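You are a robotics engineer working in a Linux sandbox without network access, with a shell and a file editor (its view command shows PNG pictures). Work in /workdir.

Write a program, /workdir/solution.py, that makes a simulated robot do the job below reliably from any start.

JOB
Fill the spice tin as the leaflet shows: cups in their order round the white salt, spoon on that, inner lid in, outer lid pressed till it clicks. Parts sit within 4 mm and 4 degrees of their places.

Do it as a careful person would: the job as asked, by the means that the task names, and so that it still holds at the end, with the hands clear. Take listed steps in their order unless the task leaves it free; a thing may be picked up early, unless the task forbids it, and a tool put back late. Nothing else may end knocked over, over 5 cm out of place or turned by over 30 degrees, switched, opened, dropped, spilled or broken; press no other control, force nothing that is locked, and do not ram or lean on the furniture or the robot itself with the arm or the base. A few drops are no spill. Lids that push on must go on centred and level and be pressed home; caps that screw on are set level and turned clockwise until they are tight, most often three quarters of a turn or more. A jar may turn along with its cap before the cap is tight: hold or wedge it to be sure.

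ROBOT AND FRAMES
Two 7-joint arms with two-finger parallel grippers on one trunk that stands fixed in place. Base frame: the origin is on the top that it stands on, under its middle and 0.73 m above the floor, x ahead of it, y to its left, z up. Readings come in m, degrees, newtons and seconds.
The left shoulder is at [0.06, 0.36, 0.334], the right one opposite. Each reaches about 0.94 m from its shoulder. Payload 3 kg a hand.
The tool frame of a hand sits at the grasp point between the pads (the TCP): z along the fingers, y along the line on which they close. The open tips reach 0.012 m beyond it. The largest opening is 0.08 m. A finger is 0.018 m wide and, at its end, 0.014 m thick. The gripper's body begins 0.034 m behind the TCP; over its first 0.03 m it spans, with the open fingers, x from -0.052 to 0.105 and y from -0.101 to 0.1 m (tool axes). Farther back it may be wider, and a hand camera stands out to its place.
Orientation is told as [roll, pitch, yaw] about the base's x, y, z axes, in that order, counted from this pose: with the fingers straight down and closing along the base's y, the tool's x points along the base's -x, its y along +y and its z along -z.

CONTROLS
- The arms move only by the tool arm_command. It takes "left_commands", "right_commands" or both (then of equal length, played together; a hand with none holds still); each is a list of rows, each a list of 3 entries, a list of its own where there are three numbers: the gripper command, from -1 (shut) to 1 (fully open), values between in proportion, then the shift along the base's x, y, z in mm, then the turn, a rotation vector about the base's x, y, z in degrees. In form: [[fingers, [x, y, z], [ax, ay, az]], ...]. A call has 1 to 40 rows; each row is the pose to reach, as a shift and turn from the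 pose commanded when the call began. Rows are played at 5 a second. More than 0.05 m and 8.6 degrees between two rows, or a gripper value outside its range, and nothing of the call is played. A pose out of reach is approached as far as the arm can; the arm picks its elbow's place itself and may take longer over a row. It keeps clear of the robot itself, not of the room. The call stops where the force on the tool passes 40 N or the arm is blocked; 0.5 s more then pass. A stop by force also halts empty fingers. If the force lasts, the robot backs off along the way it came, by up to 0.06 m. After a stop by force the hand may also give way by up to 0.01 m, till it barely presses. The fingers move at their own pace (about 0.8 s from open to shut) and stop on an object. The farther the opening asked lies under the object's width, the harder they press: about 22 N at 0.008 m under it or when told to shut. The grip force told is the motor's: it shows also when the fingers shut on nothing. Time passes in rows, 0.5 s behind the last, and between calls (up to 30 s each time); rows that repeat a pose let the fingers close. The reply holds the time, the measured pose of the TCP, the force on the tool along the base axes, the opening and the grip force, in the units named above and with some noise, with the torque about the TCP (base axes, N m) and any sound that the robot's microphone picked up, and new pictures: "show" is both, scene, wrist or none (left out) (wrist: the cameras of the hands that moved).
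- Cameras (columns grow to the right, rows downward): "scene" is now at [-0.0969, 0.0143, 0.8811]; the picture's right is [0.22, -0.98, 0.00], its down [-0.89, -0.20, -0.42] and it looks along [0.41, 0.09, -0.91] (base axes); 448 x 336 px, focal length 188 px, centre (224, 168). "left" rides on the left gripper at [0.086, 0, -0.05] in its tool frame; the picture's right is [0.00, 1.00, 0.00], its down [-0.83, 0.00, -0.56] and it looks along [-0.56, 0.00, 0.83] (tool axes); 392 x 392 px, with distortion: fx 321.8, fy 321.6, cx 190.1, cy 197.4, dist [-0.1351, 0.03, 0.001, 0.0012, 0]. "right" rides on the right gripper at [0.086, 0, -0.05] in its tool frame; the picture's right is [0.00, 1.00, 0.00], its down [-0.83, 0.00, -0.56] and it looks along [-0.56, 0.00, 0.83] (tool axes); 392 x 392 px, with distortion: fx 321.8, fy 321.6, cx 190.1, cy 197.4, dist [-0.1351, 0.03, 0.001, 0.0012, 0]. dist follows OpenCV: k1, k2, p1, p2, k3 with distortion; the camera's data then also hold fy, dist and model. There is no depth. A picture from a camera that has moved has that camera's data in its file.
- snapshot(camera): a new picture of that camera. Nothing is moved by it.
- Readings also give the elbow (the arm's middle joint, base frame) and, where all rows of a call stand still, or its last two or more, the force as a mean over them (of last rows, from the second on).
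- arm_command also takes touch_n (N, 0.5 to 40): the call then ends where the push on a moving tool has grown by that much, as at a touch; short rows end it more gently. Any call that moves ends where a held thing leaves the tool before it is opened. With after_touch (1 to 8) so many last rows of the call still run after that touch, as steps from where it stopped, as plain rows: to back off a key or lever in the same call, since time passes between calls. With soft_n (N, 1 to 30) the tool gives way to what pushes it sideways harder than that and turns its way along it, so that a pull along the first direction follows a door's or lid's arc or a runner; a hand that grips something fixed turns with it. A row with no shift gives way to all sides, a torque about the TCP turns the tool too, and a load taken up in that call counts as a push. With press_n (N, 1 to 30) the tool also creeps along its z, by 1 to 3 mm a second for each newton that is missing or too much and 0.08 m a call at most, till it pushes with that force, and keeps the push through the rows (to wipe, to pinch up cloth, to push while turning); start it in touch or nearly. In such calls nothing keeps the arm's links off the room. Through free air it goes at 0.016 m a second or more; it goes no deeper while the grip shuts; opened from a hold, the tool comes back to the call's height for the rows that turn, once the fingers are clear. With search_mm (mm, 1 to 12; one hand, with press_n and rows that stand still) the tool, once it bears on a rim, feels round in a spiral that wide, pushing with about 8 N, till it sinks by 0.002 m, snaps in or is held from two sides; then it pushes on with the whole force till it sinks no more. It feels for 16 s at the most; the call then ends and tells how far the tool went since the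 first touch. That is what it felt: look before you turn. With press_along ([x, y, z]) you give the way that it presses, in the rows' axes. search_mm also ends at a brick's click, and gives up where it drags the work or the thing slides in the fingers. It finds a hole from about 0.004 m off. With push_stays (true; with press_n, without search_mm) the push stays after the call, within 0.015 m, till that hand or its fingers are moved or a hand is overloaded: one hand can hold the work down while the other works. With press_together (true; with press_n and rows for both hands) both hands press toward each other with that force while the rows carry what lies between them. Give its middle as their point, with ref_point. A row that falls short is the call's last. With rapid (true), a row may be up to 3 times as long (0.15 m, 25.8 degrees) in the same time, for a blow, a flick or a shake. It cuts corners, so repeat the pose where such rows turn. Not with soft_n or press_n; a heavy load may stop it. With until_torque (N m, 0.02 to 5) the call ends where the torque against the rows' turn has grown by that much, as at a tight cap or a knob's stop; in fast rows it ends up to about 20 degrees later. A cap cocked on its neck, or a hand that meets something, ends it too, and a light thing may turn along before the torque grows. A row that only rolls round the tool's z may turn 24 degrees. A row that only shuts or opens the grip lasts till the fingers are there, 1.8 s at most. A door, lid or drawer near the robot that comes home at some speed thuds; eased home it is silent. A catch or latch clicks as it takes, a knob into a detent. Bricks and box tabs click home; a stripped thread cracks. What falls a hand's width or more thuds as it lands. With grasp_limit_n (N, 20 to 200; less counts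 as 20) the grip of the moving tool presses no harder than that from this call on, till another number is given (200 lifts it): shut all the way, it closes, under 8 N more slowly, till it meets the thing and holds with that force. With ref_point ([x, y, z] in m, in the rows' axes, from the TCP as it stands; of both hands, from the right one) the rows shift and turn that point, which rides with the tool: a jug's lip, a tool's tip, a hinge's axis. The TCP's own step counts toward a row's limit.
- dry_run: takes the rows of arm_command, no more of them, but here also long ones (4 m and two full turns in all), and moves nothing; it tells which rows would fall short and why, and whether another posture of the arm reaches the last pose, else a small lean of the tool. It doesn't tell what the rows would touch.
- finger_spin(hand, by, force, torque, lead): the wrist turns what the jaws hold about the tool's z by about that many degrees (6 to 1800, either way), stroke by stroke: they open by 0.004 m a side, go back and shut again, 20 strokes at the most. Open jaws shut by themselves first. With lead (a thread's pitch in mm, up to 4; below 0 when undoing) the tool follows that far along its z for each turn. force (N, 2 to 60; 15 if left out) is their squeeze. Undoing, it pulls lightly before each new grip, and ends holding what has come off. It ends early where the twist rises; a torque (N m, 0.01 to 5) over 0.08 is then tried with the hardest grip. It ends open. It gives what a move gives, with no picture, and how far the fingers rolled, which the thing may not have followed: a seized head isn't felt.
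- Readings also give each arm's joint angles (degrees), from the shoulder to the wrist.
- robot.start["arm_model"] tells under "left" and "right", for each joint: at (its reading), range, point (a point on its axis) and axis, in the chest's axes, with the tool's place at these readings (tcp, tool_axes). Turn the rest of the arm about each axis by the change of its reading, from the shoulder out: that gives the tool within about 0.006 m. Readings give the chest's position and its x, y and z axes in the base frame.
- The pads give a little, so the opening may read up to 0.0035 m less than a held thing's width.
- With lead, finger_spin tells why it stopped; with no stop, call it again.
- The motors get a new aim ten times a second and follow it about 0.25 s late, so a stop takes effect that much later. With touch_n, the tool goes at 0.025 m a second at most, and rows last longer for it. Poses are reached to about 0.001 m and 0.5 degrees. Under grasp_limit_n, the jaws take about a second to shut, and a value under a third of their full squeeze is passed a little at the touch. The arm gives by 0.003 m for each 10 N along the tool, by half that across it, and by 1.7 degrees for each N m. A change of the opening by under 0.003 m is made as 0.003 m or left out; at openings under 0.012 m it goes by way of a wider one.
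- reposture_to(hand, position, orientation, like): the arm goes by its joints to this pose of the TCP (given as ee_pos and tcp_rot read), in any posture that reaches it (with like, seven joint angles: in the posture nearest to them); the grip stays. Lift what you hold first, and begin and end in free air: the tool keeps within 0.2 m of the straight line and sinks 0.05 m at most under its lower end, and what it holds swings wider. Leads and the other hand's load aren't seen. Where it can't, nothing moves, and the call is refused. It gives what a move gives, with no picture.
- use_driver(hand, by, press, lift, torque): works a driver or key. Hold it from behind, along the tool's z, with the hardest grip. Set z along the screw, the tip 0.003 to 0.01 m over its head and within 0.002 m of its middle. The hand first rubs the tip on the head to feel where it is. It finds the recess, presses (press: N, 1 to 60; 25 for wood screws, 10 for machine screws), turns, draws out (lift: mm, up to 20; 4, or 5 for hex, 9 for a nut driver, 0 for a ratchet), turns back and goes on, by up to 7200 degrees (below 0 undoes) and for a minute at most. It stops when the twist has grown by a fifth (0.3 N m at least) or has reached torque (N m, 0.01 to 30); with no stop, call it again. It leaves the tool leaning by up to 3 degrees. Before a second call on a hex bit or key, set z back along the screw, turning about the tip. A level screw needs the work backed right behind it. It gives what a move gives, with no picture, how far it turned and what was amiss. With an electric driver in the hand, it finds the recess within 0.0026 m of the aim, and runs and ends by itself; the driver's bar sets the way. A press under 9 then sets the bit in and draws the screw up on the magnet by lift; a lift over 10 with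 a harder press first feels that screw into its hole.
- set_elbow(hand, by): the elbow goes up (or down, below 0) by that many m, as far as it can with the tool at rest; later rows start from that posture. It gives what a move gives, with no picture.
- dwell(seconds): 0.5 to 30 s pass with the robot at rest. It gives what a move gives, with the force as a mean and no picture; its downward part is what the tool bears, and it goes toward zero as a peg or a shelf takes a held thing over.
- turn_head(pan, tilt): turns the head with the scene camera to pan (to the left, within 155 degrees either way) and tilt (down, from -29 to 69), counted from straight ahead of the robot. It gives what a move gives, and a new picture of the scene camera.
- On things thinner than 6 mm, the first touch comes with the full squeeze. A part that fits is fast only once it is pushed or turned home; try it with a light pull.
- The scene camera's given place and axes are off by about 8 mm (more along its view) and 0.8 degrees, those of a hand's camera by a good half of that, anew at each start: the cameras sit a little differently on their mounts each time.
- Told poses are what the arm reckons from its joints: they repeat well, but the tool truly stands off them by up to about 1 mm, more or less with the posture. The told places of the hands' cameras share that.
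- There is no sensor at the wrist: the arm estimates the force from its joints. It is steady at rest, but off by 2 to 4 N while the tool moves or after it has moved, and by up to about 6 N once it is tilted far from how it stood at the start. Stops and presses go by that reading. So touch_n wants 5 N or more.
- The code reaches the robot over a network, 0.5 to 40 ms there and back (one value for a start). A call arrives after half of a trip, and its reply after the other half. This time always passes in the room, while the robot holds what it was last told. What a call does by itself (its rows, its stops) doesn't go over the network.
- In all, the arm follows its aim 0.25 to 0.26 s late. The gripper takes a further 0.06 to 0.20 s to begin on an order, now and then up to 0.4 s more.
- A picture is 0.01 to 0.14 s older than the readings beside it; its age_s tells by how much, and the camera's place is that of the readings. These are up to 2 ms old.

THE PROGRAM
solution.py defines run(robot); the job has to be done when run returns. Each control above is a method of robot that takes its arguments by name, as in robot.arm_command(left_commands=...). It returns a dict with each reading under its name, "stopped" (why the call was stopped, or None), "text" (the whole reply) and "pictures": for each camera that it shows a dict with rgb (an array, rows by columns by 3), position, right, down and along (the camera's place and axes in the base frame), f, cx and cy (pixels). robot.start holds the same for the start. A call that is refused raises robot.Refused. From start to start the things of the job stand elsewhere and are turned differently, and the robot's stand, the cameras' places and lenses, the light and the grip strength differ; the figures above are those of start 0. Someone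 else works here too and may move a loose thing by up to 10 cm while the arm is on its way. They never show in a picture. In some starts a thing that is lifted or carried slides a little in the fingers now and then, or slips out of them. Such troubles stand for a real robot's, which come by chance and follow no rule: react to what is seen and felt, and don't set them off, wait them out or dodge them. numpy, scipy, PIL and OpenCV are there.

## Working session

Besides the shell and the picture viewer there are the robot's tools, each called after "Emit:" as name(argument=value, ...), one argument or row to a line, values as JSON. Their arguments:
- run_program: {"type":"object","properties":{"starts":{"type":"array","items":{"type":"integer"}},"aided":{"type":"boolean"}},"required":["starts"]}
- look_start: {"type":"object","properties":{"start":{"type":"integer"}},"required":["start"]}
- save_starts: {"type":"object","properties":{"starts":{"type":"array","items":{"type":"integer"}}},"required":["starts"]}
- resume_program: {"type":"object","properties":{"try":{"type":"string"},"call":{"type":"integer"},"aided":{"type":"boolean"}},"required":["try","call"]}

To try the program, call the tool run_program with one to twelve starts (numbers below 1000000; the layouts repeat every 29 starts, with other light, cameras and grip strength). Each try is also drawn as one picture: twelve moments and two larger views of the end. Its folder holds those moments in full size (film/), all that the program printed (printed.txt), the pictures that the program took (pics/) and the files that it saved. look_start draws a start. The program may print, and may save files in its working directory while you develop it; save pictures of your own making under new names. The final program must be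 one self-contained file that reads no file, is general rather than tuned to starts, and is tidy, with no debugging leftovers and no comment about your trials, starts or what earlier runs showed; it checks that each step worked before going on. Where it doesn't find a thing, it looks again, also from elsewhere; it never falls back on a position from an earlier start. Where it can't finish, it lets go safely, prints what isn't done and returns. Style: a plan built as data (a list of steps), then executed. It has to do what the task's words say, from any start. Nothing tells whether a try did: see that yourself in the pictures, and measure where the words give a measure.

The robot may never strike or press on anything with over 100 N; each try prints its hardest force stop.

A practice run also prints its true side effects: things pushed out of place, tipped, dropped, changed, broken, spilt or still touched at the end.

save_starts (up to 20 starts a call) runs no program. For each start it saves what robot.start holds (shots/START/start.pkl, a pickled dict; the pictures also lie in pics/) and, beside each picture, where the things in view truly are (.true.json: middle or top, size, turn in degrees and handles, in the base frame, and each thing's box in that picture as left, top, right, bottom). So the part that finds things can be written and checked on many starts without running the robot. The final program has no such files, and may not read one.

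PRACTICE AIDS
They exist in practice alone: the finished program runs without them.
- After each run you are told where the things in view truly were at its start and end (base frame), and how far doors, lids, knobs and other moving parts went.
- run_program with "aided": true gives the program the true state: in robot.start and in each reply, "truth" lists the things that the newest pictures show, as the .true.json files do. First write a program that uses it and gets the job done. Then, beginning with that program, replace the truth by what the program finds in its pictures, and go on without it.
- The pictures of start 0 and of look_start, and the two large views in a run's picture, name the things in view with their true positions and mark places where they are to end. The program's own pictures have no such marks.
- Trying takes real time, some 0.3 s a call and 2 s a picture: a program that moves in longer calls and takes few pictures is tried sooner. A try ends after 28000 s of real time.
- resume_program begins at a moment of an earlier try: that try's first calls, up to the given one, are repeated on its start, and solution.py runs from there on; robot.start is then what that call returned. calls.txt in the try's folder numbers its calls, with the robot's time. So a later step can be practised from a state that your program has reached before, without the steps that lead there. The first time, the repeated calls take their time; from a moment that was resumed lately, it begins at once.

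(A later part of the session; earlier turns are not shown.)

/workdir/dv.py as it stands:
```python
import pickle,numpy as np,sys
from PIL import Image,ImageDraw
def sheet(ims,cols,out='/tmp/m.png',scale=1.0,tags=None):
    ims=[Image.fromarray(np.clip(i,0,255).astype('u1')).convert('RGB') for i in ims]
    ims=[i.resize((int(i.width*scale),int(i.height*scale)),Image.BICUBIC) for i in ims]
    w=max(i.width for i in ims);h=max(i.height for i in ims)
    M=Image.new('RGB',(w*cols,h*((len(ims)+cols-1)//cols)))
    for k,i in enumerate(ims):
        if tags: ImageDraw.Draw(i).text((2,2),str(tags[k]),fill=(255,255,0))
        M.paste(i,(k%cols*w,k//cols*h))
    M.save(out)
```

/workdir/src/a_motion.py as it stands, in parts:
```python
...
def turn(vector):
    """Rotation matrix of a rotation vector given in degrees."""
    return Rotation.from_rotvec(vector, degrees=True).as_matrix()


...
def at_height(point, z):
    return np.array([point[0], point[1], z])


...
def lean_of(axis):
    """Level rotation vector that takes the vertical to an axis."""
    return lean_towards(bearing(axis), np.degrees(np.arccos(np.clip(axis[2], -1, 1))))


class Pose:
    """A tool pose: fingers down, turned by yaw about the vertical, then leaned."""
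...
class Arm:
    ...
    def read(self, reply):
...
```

View /tmp/m.png

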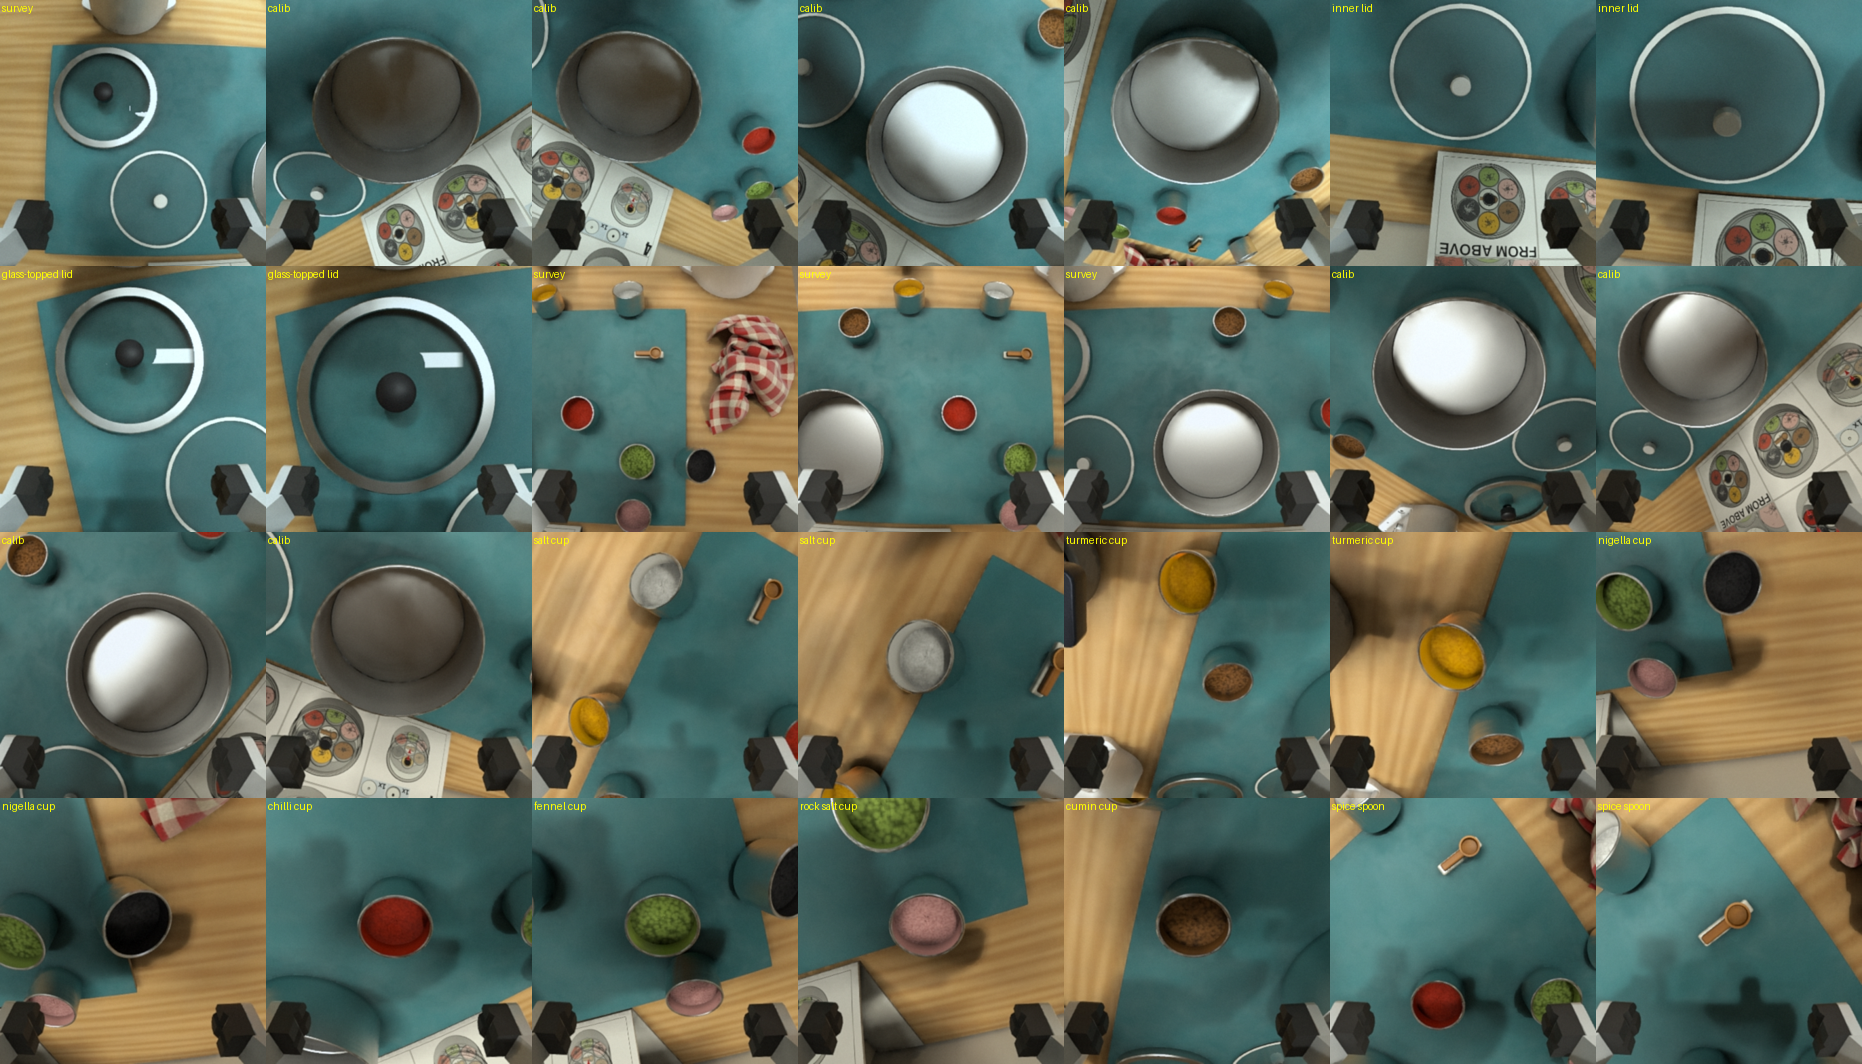

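View /tmp/m1.png

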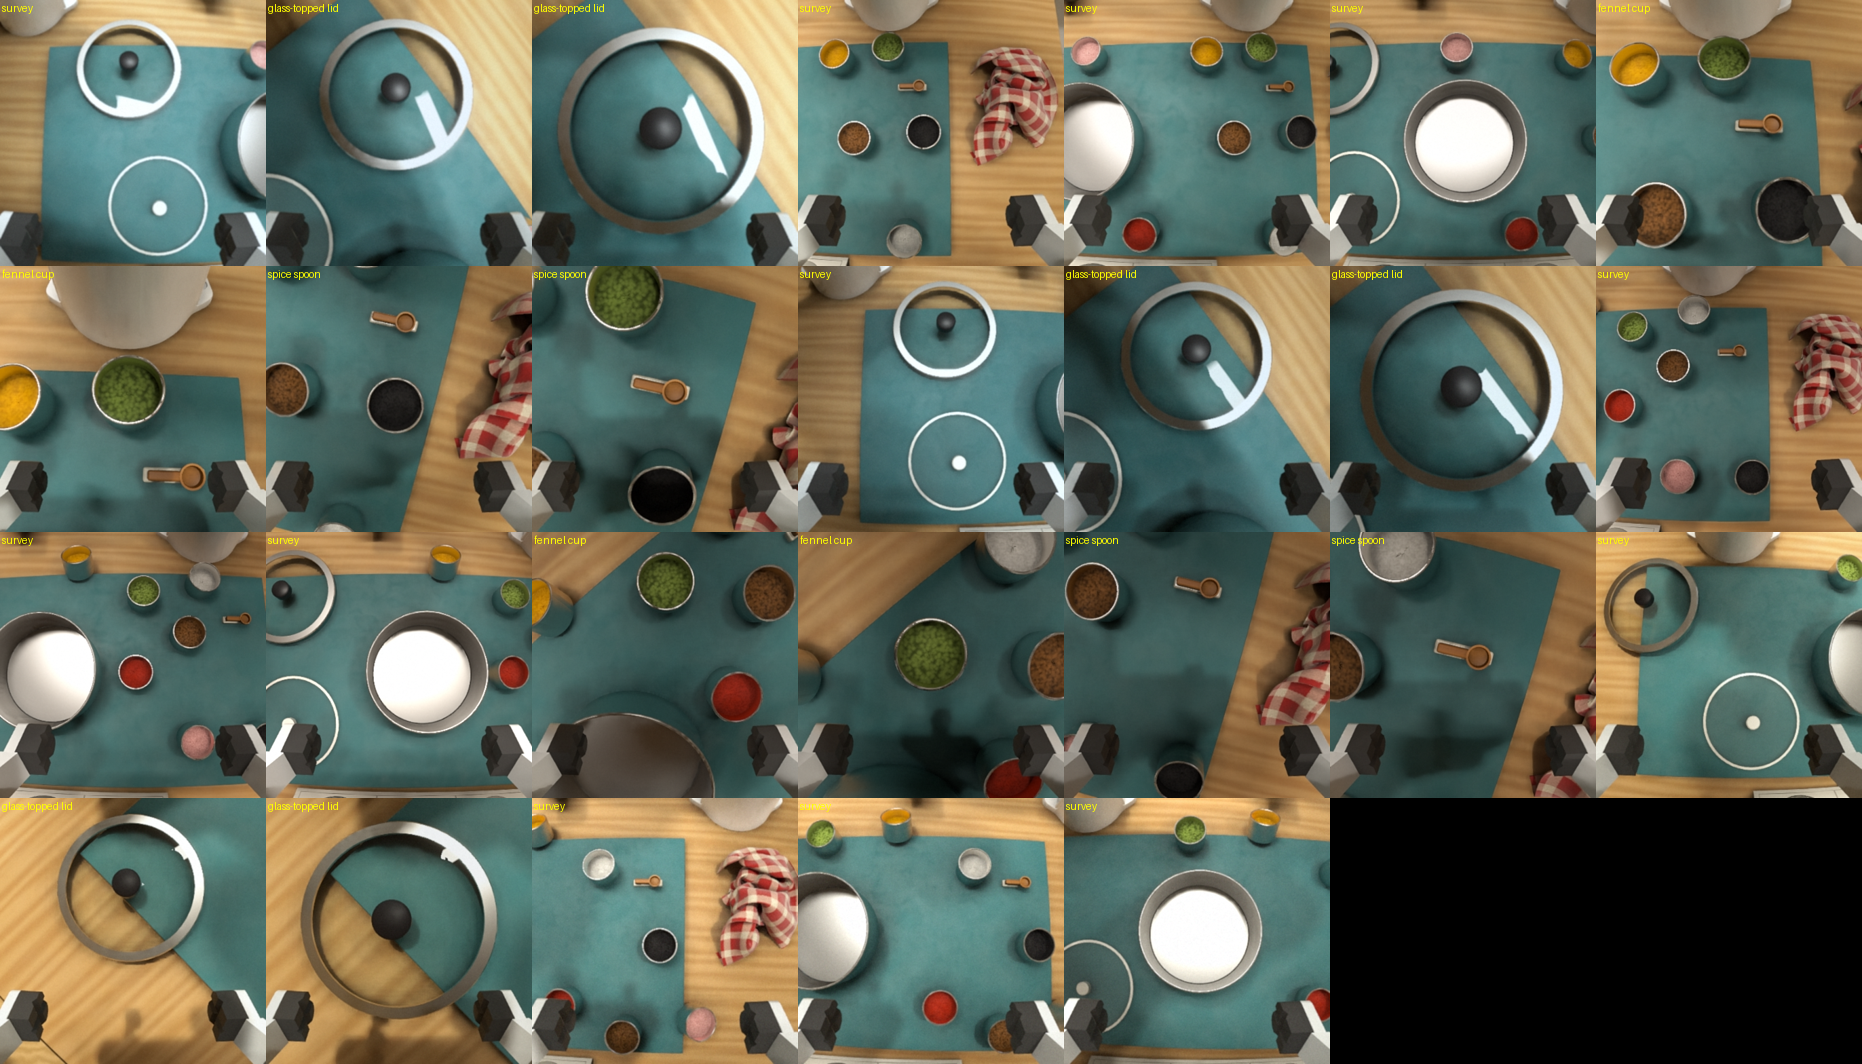

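```bash
cd /workdir; cat > src/b_vision.py <<'E'
# ---------------------------------------------------------------- seeing

class View:
    """A picture, balanced on the board's colour, with the geometry of its camera."""

    def __init__(self, picture, arm=None):
        self.arm = arm
        self.told_pos = np.array(picture["position"], float)
        self.told_axes = np.array([picture[key] for key in ("right", "down", "along")], float).T
        self.focal = np.array([picture["f"], picture.get("fy", picture["f"])])
        self.middle = np.array([picture["cx"], picture["cy"]])
        self.dist = np.array(picture.get("dist", np.zeros(5)), float)
        rgb = cv2.GaussianBlur(picture["rgb"].astype(np.float32), (0, 0), 0.6)
        red, green, blue = np.moveaxis(rgb, -1, 0)
        self.teal = (green > 1.22 * red + 2) & (blue > 1.08 * red) & (blue < 1.35 * green)
        self.rgb = rgb * (TEAL / np.median(rgb[self.teal], axis=0)) if self.teal.mean() > 0.02 else rgb
        self.clear = np.ones(rgb.shape[:2], np.uint8)
        if arm:
            self.hide_fingers(arm)

    def hide_fingers(self, arm):
        for side in (-1, 1):
            for inner, outer, low, high in ((-0.004, 0.019, 0.016, -0.014), (0.002, 0.034, -0.008, -0.036)):
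                corners = [(x, side * (arm.opening / 2 + y), z)
                           for x in (-0.013, 0.013) for y in (inner, outer) for z in (low, high)]
                pixels = self.pixels(arm.pose.pos + corners @ arm.pose.axes.T)
                cv2.fillConvexPoly(self.clear, cv2.convexHull(np.clip(pixels, -500, 900).astype(np.int32)), 0)

    def frame(self, mount=None):
        """The camera's place and axes, corrected for how it sits on its mount."""
        if mount is None:
            mount = self.arm.mount if self.arm else np.zeros(6)
        return self.told_pos + self.told_axes @ mount[:3], self.told_axes @ turn(mount[3:])

    def rays(self, points):
        pos, axes = self.frame()
        local = (points - pos) @ axes
        return local / np.maximum(local[..., 2:], 1e-3)

    def pixels(self, points):
        flat = np.clip(self.rays(points)[..., :2], -1.6, 1.6)
        x, y = flat[..., 0], flat[..., 1]
        k1, k2, p1, p2, k3 = self.dist
        r2 = x * x + y * y
        radial = 1 + r2 * (k1 + r2 * (k2 + r2 * k3))
        bent = (x * radial + 2 * p1 * x * y + p2 * (r2 + 2 * x * x), y * radial + p1 * (r2 + 2 * y * y) + 2 * p2 * x * y)
        return np.stack(bent, -1) * self.focal + self.middle - 0.5

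    def sample(self, points, image=None):
        """The picture's values at a two-dimensional array of points, and which of the points are in sight."""
        pixels = self.pixels(points).astype(np.float32)
        image = self.rgb if image is None else image
        return (cv2.remap(image.astype(np.float32), pixels, None, cv2.INTER_LINEAR),
                cv2.remap(self.clear, pixels, None, cv2.INTER_NEAREST) > 0)

    def grain(self, point):
        """The length that one pixel covers at a point."""
        return np.linalg.norm(point - self.told_pos) / self.focal[0]


def spokes(axis, count):
    angles = np.linspace(0, 2 * np.pi, count, endpoint=False)
    return np.stack([np.cos(angles), np.sin(angles), 0 * angles], -1) @ turn(lean_of(axis)).T


def grid(centre, half_x, half_y, step):
    xs, ys = np.meshgrid(np.arange(-half_x, half_x + 1e-9, step), np.arange(-half_y, half_y + 1e-9, step), indexing="ij")
    return centre + np.stack([xs, ys, 0 * xs], -1)


def tint(rgb):
    """Colour without brightness."""
    return (rgb + 3) / (rgb.sum(-1, keepdims=True) + 9)


def ring_scores(view, centres, axis, radius, margin):
    """How much each centre looks like the middle of a ring that is of one tint inside and different outside."""
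    directions = spokes(axis, 24)
    scores = []
    for part in np.array_split(centres.reshape(-1, 1, 3), centres.size // 30000 + 1):
        inside, seen = view.sample(part + (radius - margin) * directions)
        outside, seen_too = view.sample(part + (radius + margin) * directions)
        seen &= seen_too
        count = np.maximum(seen.sum(1), 17)
        step = np.abs(np.log((inside + 8) / (outside + 8))).max(-1)
        tints = tint(inside)
        usual = (tints * seen[..., None]).sum(1, keepdims=True) / np.maximum(seen.sum(1), 1)[:, None, None]
        alike = np.clip(1.3 - np.linalg.norm(tints - usual, axis=-1) / 0.08, 0, 1)
        foreign = np.clip(np.linalg.norm(tints - tint(TEAL), axis=-1) / 0.05 - 0.4, 0, 1)
        scores.append((np.tanh(step / 0.3) * alike * foreign * seen).sum(1) / count)
    return np.concatenate(scores).reshape(centres.shape[:-1])


def trace_ring(view, centre, axis, radius, width):
    """Camera rays to the outermost clear edge within a band round a circle."""
    directions = spokes(axis, 120)
    pitch = view.grain(centre) / 4
    offsets = np.arange(-width - 4 * pitch, width + 4 * pitch, pitch)
    colours, seen = view.sample(centre + directions[:, None] * (radius + offsets)[:, None])
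    slope = np.linalg.norm(gaussian_filter1d(colours, 1.5, axis=1, order=1, mode="nearest"), axis=-1) * 4
    points = []
    for direction, profile in zip(directions[seen.all(1)], slope[seen.all(1)]):
        middle = profile[1:-1]
        peaks = np.flatnonzero((middle > profile[:-2]) & (middle >= profile[2:]) & (middle > max(4, 0.3 * profile.max())))
        if len(peaks):
            before, peak, after = profile[peaks[-1]:peaks[-1] + 3]
            offset = offsets[peaks[-1] + 1] + pitch * 0.5 * (before - after) / (before - 2 * peak + after)
            points.append(centre + direction * (radius + offset))
    return view.rays(np.reshape(points, (-1, 3)))


def ring_misses(view, rays, centre, axis, radius, mount=None):
    """How far, in pixels, each ray passes outside a circle."""
    pos, axes = view.frame(mount)
    rays = rays @ axes.T
    hits = pos + rays * ((centre - pos) @ axis / (rays @ axis))[:, None] - centre
    length = np.linalg.norm(hits, axis=1)
    tangent = np.cross(axis, hits) / length[:, None]
    across = np.cross(tangent, rays)
    foreshortening = np.abs((across * hits).sum(1)) / length / np.linalg.norm(across, axis=1)
    return (length - radius) * foreshortening / view.grain(centre)


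def fit_ring(views, centre, axis, radius, free=False, width=0.004):
    """Fits a circle to a rim: its centre, its axis and the share of the rim that lies on it.

    Unless it is free, the circle keeps its height and axis.
    """
    for band in (width, width * 0.7, 0.0015, 0.0012):
        traces = [(view, trace_ring(view, centre, axis, radius, max(band, 1.5 * view.grain(centre)))) for view in views]
        if sum(len(rays) for _, rays in traces) < 20:
            return centre, axis, 0.0

        def circle(v):
            if free:
                return centre + 0.001 * np.array([v[0], v[1], v[3]]), turn([v[4], v[5], 0]) @ axis, radius + 0.001 * v[2]
            return centre + 0.001 * np.array([v[0], v[1], 0]), axis, radius + 0.001 * v[2]

        def misses(v):
            return np.concatenate([ring_misses(view, rays, *circle(v)) for view, rays in traces] + [3 * v[2:3], 0.1 * v[3:]])

        best = least_squares(misses, np.zeros(6 if free else 3), loss="cauchy", f_scale=0.6, diff_step=None)
        centre, axis, _ = circle(best.x)
    return centre, axis, float((np.abs(best.fun[:-4 if free else -1]) < 0.9).sum() / (120 * len(views)))


def calibrate(views, centre, radius):
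    """Solves for the camera's seat on its mount from several views of the tin's rim."""
    traces = []
    for view in views:
        found = search_ring(view, centre, radius, 0.03)
        middle, axis, share = fit_ring([view], found, UP, radius, free=True, width=0.006)
        if share > 0.45:
            traces.append((view, trace_ring(view, middle, axis, radius, 0.0015)))
    if len(traces) < 4:
        return None, np.inf

    def unpack(v):
        return v[:6] * [0.001, 0.001, 0.001, 1, 1, 1], centre + 0.001 * np.array([v[6], v[7], 0]), radius + 0.001 * v[8]

    def misses(v):
        mount, middle, size = unpack(v)
        return np.concatenate([ring_misses(view, rays, middle, UP, size, mount) for view, rays in traces]
                              + [v[:3] / 3, v[3:6] / 0.3, v[8:] * 10])

    best = least_squares(misses, least_squares(misses, np.zeros(9)).x, loss="cauchy", f_scale=0.8)
    return unpack(best.x)[0], float(np.median(np.abs(best.fun))), best.x


def search_ring(view, centre, radius, span):
    centres = grid(centre, span, span, 0.002)
    return centres.reshape(-1, 3)[ring_scores(view, centres, UP, radius, 0.0025).argmax()]
E
cat > head.py <<'E'
import numpy as np, cv2, pickle
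from scipy.ndimage import gaussian_filter1d, maximum_filter
from scipy.optimize import least_squares, linear_sum_assignment
from scipy.spatial.transform import Rotation
UP=np.array([0,0,1.]); SHOULDER_ROOM=0.33
TEAL=np.array([55,100,97],np.float32)
class Trouble(Exception): pass
E
cat > dev.py <<'E'
exec(open('head.py').read());exec(open('src/a_motion.py').read());exec(open('src/b_vision.py').read())
from dv import sheet
np.set_printoptions(precision=2,suppress=True,linewidth=160)
class FA:
    def __init__(s): s.mount=np.zeros(6)
def load(f):
    X=pickle.load(open(f,'rb'));A={'left':FA(),'right':FA()}
    for d in X['D']:
        a=A[d['hand']];a.pose=Pose(d['pos'],d['yaw'],d['lean']);a.opening=d['opening'];d['view']=View(d['pic'],a)
    return X,A
def draw(v,c,ax,r,im=None):
    im=np.clip(v.rgb,0,255).astype('u1').copy() if im is None else im
    for p in v.pixels(c+r*spokes(ax,40)): cv2.circle(im,tuple((p*16).astype(int)),8,(255,0,255),-1,cv2.LINE_AA,4)
    return im
E
cat > t1.py <<'E'
from dev import *
import time
for s in (0,20,13,16):
    X,A=load(f'runs/009_start{s}/data.pkl');T=X['D'][-1]['truth']
    for h in A:
        V=[d['view'] for d in X['D'] if d['tag']=='calib' and d['hand']==h]
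        if len(V)<4: continue
        c=at_height(T['spice tin']['centre'],0.0812)
        t=time.time();m,e,x=calibrate(V,c,0.0875);A[h].mount=m
        print(s,h,x,e,time.time()-t)
        for v in V:
            cc,ax,sh=fit_ring([v],c,UP,0.0875);c2,ax2,sh2=fit_ring([v],c,UP,0.0875,free=True);print('    ',1000*(cc-c),round(sh,2),'free',1000*(c2-c),lean_of(ax2)[:2],round(sh2,2))
    for d in X['D']:
        n=d['tag']
        if 'cup' in n:
            t=T[n];c=at_height(t['centre'],0.0495);v=d['view']
            col=v.sample(c+0.012*spokes(UP,16)[None])[0].mean((0,1))
            if t['tilt']: print('   tilted',n,t['tilt'],col,tint(col)*100);continue
            cc,ax,sh=fit_ring([v],c,UP,0.027);c2,ax2,sh2=fit_ring([v],c,UP,0.027,free=True)
            print('  %-14s'%n,1000*(cc-c)[:2],round(sh,2),'free',1000*(c2-c),lean_of(ax2)[:2],round(sh2,2),col.round(),tint(col)*100)
E
python3 t1.py
```

```text
0 left [ 0.59 -0.85 -1.39 -0.78 -0.17  0.38 -0.18 -0.42 -0.59] 0.33199301571797546 0.21108198165893555
     [-0.47 -0.34  0.  ] 0.74 free [-1.1  -1.12 -3.17] [-0.74  1.09] 0.87
     [-0.03 -0.21  0.  ] 0.92 free [ 0.63 -0.89 -1.66] [-0.42  0.73] 0.95
     [-0.06 -0.37  0.  ] 0.9 free [-1.36 -0.32 -2.43] [-0.36 -2.92] 0.94
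     [-0.28 -0.6   0.  ] 0.93 free [ 0.54 -0.32 -1.04] [0.13 0.54] 0.87
0 right [-0.78 -4.73  5.3  -0.08  0.16 -0.58 -1.07  0.47 -0.51] 0.3801321188091815 0.2362353801727295
     [-1.11  0.57  0.  ] 0.86 free [-0.74  0.12 -0.65] [0.6  0.01] 0.94
     [-0.81  0.29  0.  ] 0.81 free [-0.33  0.85 -1.04] [-0.25  0.03] 0.81
     [-0.79  0.46  0.  ] 0.77 free [-1.15  1.83 -0.22] [-2.56 -0.58] 0.9
     [-1.18  0.31  0.  ] 0.72 free [-1.05  0.46 -2.12] [0.63 1.  ] 0.79
  salt cup       [-1.95 -0.75] 0.84 free [-1.16 -0.7  -1.24] [0.33 0.23] 0.82 [44. 48. 41.] [33.01 36.04 30.95]
  turmeric cup   [-0.39 -0.76] 0.98 free [-2.84  0.79 -4.16] [-0.38  0.16] 1.0 [123. 104.  10.] [51.24 43.56  5.19]
  turmeric cup   [-1.51 -0.28] 1.0 free [-2.47  0.3  -3.44] [-0.13  0.04] 1.0 [151. 126.  13.] [51.58 43.22  5.2 ]
  nigella cup    [-0.31 -0.39] 1.0 free [-1.17 -0.63 -4.13] [ 0.38 -0.78] 1.0 [23. 26. 25.] [31.29 35.2  33.52]
  nigella cup    [-1.33 -0.7 ] 0.98 free [-0.74 -0.65 -2.85] [0.32 2.25] 0.94 [28. 32. 31.] [31.15 35.18 33.67]
  chilli cup     [-2.09  0.31] 0.9 free [-0.82 -0.2  -2.2 ] [-0.61 -0.72] 0.92 [114.  37.  24.] [63.7  21.69 14.61]
  rock salt cup  [-1.89  1.04] 0.84 free [-1.59  0.38 -1.11] [0.21 0.36] 0.8 [127. 103.  94.] [38.88 31.9  29.22]
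  cumin cup      [-0.28 -0.6 ] 1.0 free [-1.18 -0.5  -4.59] [0.29 0.23] 1.0 [83. 64. 35.] [44.73 35.3  19.97]
  cumin cup      [-1.42 -0.55] 1.0 free [-0.85 -0.78 -3.92] [1.34 0.69] 1.0 [88. 69. 37.] [44.82 35.36 19.82]
  fennel cup     [ 0.11 -0.55] 0.85 free [-1.75 -0.63 -2.73] [-0.49 -1.67] 0.86 [53. 74. 29.] [33.82 46.6  19.59]
  fennel cup     [-1.41 -0.78] 0.93 free [-2.33 -0.85 -2.72] [ 0.04 -0.61] 0.97 [68. 94. 39.] [33.81 46.18 20.  ]
20 left [ 0.24 -0.34  3.    0.02 -0.3  -0.62 -1.09  0.56 -0.76] 0.42323867316910485 0.23376750946044922
     [-1.19  0.81  0.  ] 0.69 free [-1.29 -0.22 -2.08] [0.   1.17] 0.9
     [-0.85  0.65  0.  ] 0.98 free [-0.06 -0.39 -1.88] [0.18 0.93] 0.96
     [-0.97  0.38  0.  ] 0.88 free [-1.06 -0.02 -1.91] [ 0.57 -0.72] 0.87
     [-1.18  0.48  0.  ] 0.89 free [-0.34  0.87 -0.96] [-0.32  0.69] 0.85
20 right [-1.45  0.31 -3.19  0.45 -0.07 -0.06 -0.27  1.33 -0.69] 0.3600523350181425 0.23255109786987305
     [-0.41  1.07  0.  ] 0.78 free [-0.    0.72 -0.78] [0.17 0.26] 0.79
     [-0.17  1.61  0.  ] 0.88 free [ 0.46  2.17 -1.23] [-0.8   0.25] 0.88
     [-0.1   1.62  0.  ] 0.87 free [-0.07  3.11 -1.45] [-2.48  0.03] 0.9
     [-0.25  1.02  0.  ] 0.93 free [-0.66  2.09 -2.15] [0.11 0.43] 0.92
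   tilted salt cup 26 [131.45 142.07 130.04] [32.59 35.16 32.25]
   tilted salt cup 26 [142.56 151.1  139.07] [32.95 34.89 32.16]
   tilted turmeric cup 22 [110.55  85.22   4.43] [54.28 42.17  3.55]
   tilted turmeric cup 22 [137.22 107.87   4.86] [54.15 42.81  3.04]
   tilted nigella cup 23 [26.59 30.13 28.63] [31.36 35.11 33.52]
   tilted nigella cup 23 [10.8  12.01 10.77] [32.42 35.25 32.33]
  chilli cup     [-0.95 -0.22] 0.82 free [-0.52 -0.59 -0.83] [-0.14  0.57] 0.82 [95. 28. 16.] [66.09 20.95 12.95]
  fennel cup     [-1.35  0.29] 0.99 free [-0.86  0.03 -0.83] [0.72 0.45] 0.99 [69. 92. 37.] [34.69 45.89 19.43]
  rock salt cup  [-1.13 -0.46] 0.88 free [-0.89 -0.56 -0.38] [0.17 0.25] 0.88 [152. 118. 108.] [39.97 31.26 28.77]
  cumin cup      [-1.09  0.47] 0.91 free [-0.86 -0.11 -0.97] [-0.5   0.32] 0.87 [75. 56. 28.] [46.54 34.95 18.51]
13 left [-2.25  0.21  1.43 -0.87 -0.48 -0.11  0.43  0.   -1.79] 0.4257018371757473 0.21791887283325195
     [-0.29  0.42  0.  ] 1.0 free [-2.24 -2.11 -5.78] [-0.52  0.53] 0.82
     [0.87 0.3  0.  ] 0.97 free [ 2.18 -1.48 -4.31] [-0.44  0.84] 0.94
     [ 0.75 -0.18  0.  ] 0.92 free [-0.16 -0.05 -5.47] [-0.28 -3.09] 0.92
     [ 0.21 -0.33  0.  ] 0.97 free [ 2.32  1.07 -4.03] [0.04 0.59] 0.86
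13 right [-2.11  0.51  0.11 -0.51 -0.   -0.38  1.12 -0.2  -0.02] 0.3664960176938987 0.22288298606872559
     [ 1.22 -0.25  0.  ] 0.86 free [ 0.94 -0.23  0.58] [ 0.2  -0.01] 0.84
     [ 1.16 -0.18  0.  ] 0.92 free [ 1.01 -0.21  0.85] [-0.5   0.38] 0.93
     [ 1.16 -0.05  0.  ] 0.82 free [0.8  1.27 0.49] [-2.41 -0.57] 0.93
     [ 0.62 -0.47  0.  ] 0.79 free [ 0.79 -0.41 -2.11] [0.95 1.01] 0.83
  salt cup       [1.81 0.43] 0.96 free [-2.42  1.17 -6.12] [-1.2  -1.68] 0.98 [101. 116. 104.] [31.57 35.89 32.53]
  salt cup       [-0.66  0.81] 0.9 free [-2.31  1.18 -4.83] [-0.27 -1.52] 0.96 [126. 145. 133.] [31.28 35.91 32.82]
   tilted turmeric cup 22 [136.68 104.46   6.95] [54.33 41.8   3.87]
   tilted turmeric cup 22 [127.82  95.89   4.58] [55.13 41.68  3.2 ]
  nigella cup    [-1.87 -0.35] 0.85 free [ 0.59  0.09 -5.02] [-3.22  2.17] 0.78 [3. 3. 3.] [34.36 34.22 31.42]
  chilli cup     [-1.8   0.92] 0.93 free [ 1.03 -0.36 -4.79] [ 0.74 -0.1 ] 0.91 [77. 20. 11.] [68.4  19.54 12.06]
  fennel cup     [ 1.39 -0.45] 1.0 free [ 0.28  0.68 -7.72] [-1.02  0.52] 0.99 [ 77. 103.  43.] [34.42 45.88 19.7 ]
  fennel cup     [-0.65  0.79] 0.96 free [-0.06  0.35 -5.43] [1.   0.17] 0.87 [ 89. 118.  48.] [34.75 45.83 19.42]
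  rock salt cup  [-1.74  0.17] 0.97 free [ 0.65  0.01 -3.73] [-0.18 -0.07] 0.98 [86. 67. 60.] [40.2  31.38 28.42]
  cumin cup      [1.4  0.29] 0.99 free [-0.07  0.73 -7.43] [-0.47 -0.93] 1.0 [76. 57. 29.] [45.85 35.25 18.9 ]
  cumin cup      [-0.84  0.46] 0.97 free [ 0.08  0.37 -6.76] [0.14 0.21] 0.95 [86. 66. 34.] [45.57 35.38 19.04]
16 right [-0.66  3.59 -3.    0.04  0.39 -0.75 -0.55  0.67 -0.41] 0.5129434402388424 0.2540574073791504
     [-0.37  0.52  0.  ] 0.78 free [-0.39  0.78  0.25] [0.02 0.95] 0.87
     [-0.39  1.06  0.  ] 0.85 free [ 0.2   1.5  -0.61] [-0.76  0.47] 0.87
     [-0.42  0.72  0.  ] 0.88 free [-0.61  1.78 -1.  ] [-1.61 -0.4 ] 0.92
     [-0.92  0.37  0.  ] 0.87 free [-1.16  1.06 -1.76] [0.34 0.33] 0.89
```

```bash
cd /workdir; cat > t2.py <<'E'
from dev import *
X,A=load(f'runs/009_start13/data.pkl');T=X['D'][-1]['truth']
rows=[]
V=[d['view'] for d in X['D'] if d['tag']=='calib' and d['hand']=='left']
c=at_height(T['spice tin']['centre'],0.0812)
m,e,x=calibrate(V,c,0.0875);A['left'].mount=m
def unwrap(v,c,R):
    di=spokes(UP,1200);off=np.linspace(0.007,-0.007,112)
    im,_=v.sample(c+di[None]*(R+off)[:,None,None]);im=np.clip(im*1.4,0,255);im[56,::6]=(255,0,255)
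    rays=trace_ring(v,c,UP,R,0.003);pos,ax=v.frame();r=rays@ax.T;h=pos+r*((c-pos)[2]/r[:,2])[:,None]-c
    for p in h:
        j=int(np.degrees(np.arctan2(p[1],p[0]))%360/360*1200+.5)%1200;i=int(56-(np.hypot(*p[:2])-R)*8000)
        im[i-1:i+1,j-1:j+1]=(255,255,0)
    return im
for v in V: rows.append(unwrap(v,c,0.0875))
for d in X['D']:
    if d['tag'] in('fennel cup','chilli cup','rock salt cup'): rows.append(unwrap(d['view'],at_height(T[d['tag']]['centre'],0.0495),0.027))
sheet(rows,1,scale=1.2)
print(X['D'][3]['pic']['f'],X['D'][3]['pic']['dist'],X['D'][-1]['pic']['f'],X['D'][-1]['pic']['dist'],X['D'][-1]['pic']['cx'])
E
python3 t2.py
```

```text
321.8 [-0.14  0.03  0.    0.    0.  ] 321.8 [-0.14  0.03  0.    0.    0.  ] 190.1
```

View /tmp/m.png

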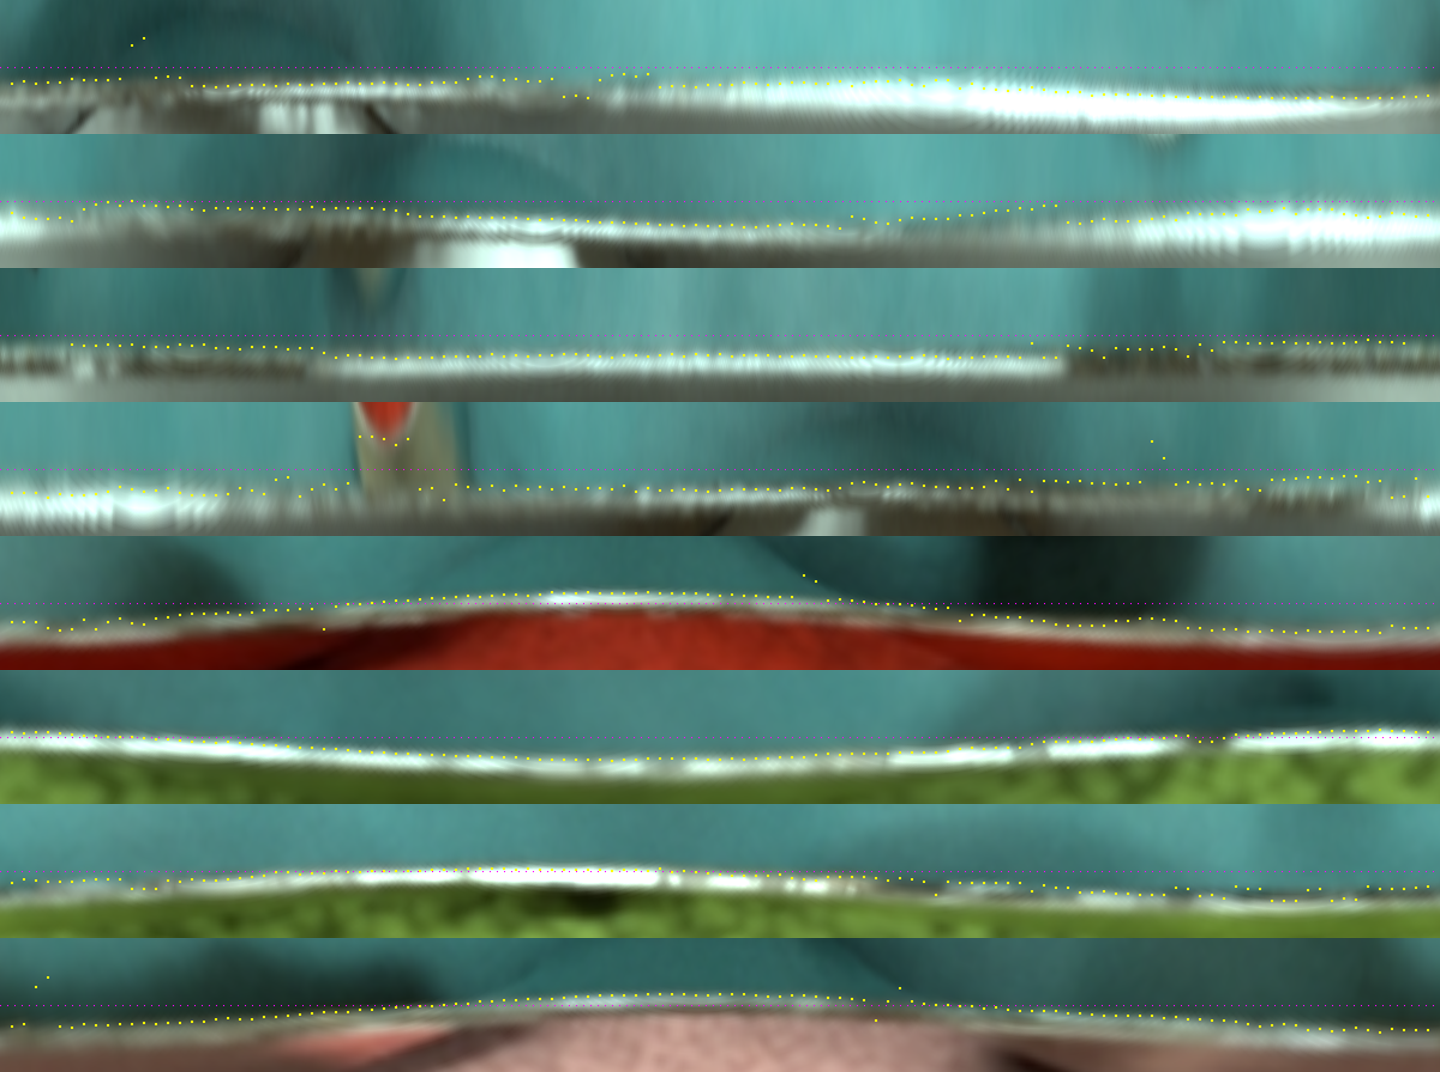

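```bash
cd /workdir; cat > t3.py <<'E'
from dev import *
for s in (0,20,13):
    X,A=load(f'runs/009_start{s}/data.pkl');T=X['D'][-1]['truth']
    V=[d['view'] for d in X['D'] if d['tag']=='calib' and d['hand']=='left']
    c=at_height(T['spice tin']['centre'],0.0812)
    m,e,x=calibrate(V,c,0.0875);A['left'].mount=m
    obs=[]
    for d in X['D']:
        if d['hand']!='left':continue
        v=d['view']
        for n,t in T.items():
            if not('cup' in n or n=='spice tin') or t['tilt']: continue
            R,z=(0.027,0.0495) if 'cup' in n else (0.0875,0.0812)
            c=at_height(t['centre'],z)
            if not v.sample(c+R*spokes(UP,12)[None])[1].all(): continue
            cc,ax,sh=fit_ring([v],c,UP,R,free=True,width=0.005)
            if sh>0.7: obs.append((n,v,trace_ring(v,cc,ax,R,0.0015),c,R,d['tag']))
    names=sorted({o[0] for o in obs})
    for useF,useK in((0,0),(1,0),(1,1)):
        def res(p):
            out=[]
            for n,v,r,c,R,_ in obs:
                r=r.copy();r2=(r[:,:2]**2).sum(1,keepdims=True);r[:,:2]*=(1+useF*p[6]/100+useK*p[7]/100*r2)
                k=names.index(n);cup=R<0.05
                out.append(ring_misses(v,r,c+0.001*np.r_[p[12+2*k:14+2*k],p[8+cup]],UP,R+0.001*p[10+cup],p[:6]*[.001,.001,.001,1,1,1]))
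            return np.concatenate(out+[0.01*p,p[12:]])
        b=least_squares(res,np.zeros(12+2*len(names)),loss='soft_l1',f_scale=0.7)
        print(s,len(obs),b.x[:6],'f,k',b.x[6:8],'dz tin,cup',b.x[8:10],'dr',b.x[10:12],'med',np.median(abs(b.fun)).round(2),b.x[12:].reshape(-1,2).mean(0),b.x[12:].reshape(-1,2).std(0))
E
python3 t3.py
```

```text
0 37 [ 1.    1.69 -2.16 -0.18 -0.19  0.31] f,k [ 0. -0.] dz tin,cup [-0.42 -1.09] dr [-0.46 -0.11] med 0.35 [-0.64 -0.22] [0.21 0.12]
0 37 [ 1.    1.7  -2.23 -0.18 -0.19  0.31] f,k [-0.02  0.  ] dz tin,cup [-0.42 -1.08] dr [-0.45 -0.11] med 0.35 [-0.64 -0.22] [0.2  0.12]
0 37 [ 0.99  1.7  -2.14 -0.18 -0.19  0.3 ] f,k [ 0.12 -0.39] dz tin,cup [-0.38 -1.06] dr [-0.43 -0.11] med 0.34 [-0.65 -0.22] [0.2  0.13]
20 18 [ 1.34  0.28  2.08  0.11 -0.6  -0.13] f,k [-0.  0.] dz tin,cup [ 0.17 -0.82] dr [-0.48  0.1 ] med 0.35 [-0.47 -0.08] [0.37 0.44]
20 18 [ 1.33  0.26  1.89  0.11 -0.59 -0.13] f,k [-0.08  0.  ] dz tin,cup [ 0.11 -0.82] dr [-0.45  0.1 ] med 0.35 [-0.48 -0.07] [0.36 0.43]
20 18 [ 1.24  0.04  1.72  0.08 -0.57 -0.12] f,k [-0.31  0.7 ] dz tin,cup [-0.18 -0.88] dr [-0.38  0.09] med 0.34 [-0.56 -0.01] [0.33 0.4 ]
13 29 [-3.02  2.33 -1.38 -0.38 -0.2  -0.51] f,k [ 0. -0.] dz tin,cup [-0.72 -1.91] dr [-0.8  -0.15] med 0.33 [-0.09  0.24] [0.36 0.25]
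13 29 [-2.96  2.5  -2.93 -0.34 -0.21 -0.51] f,k [-0.6 -0. ] dz tin,cup [-0.83 -1.87] dr [-0.72 -0.11] med 0.29 [-0.07  0.27] [0.35 0.25]
13 29 [-2.94  2.51 -2.99 -0.34 -0.21 -0.51] f,k [-0.65  0.13] dz tin,cup [-0.83 -1.87] dr [-0.72 -0.11] med 0.3 [-0.06  0.28] [0.35 0.25]
```

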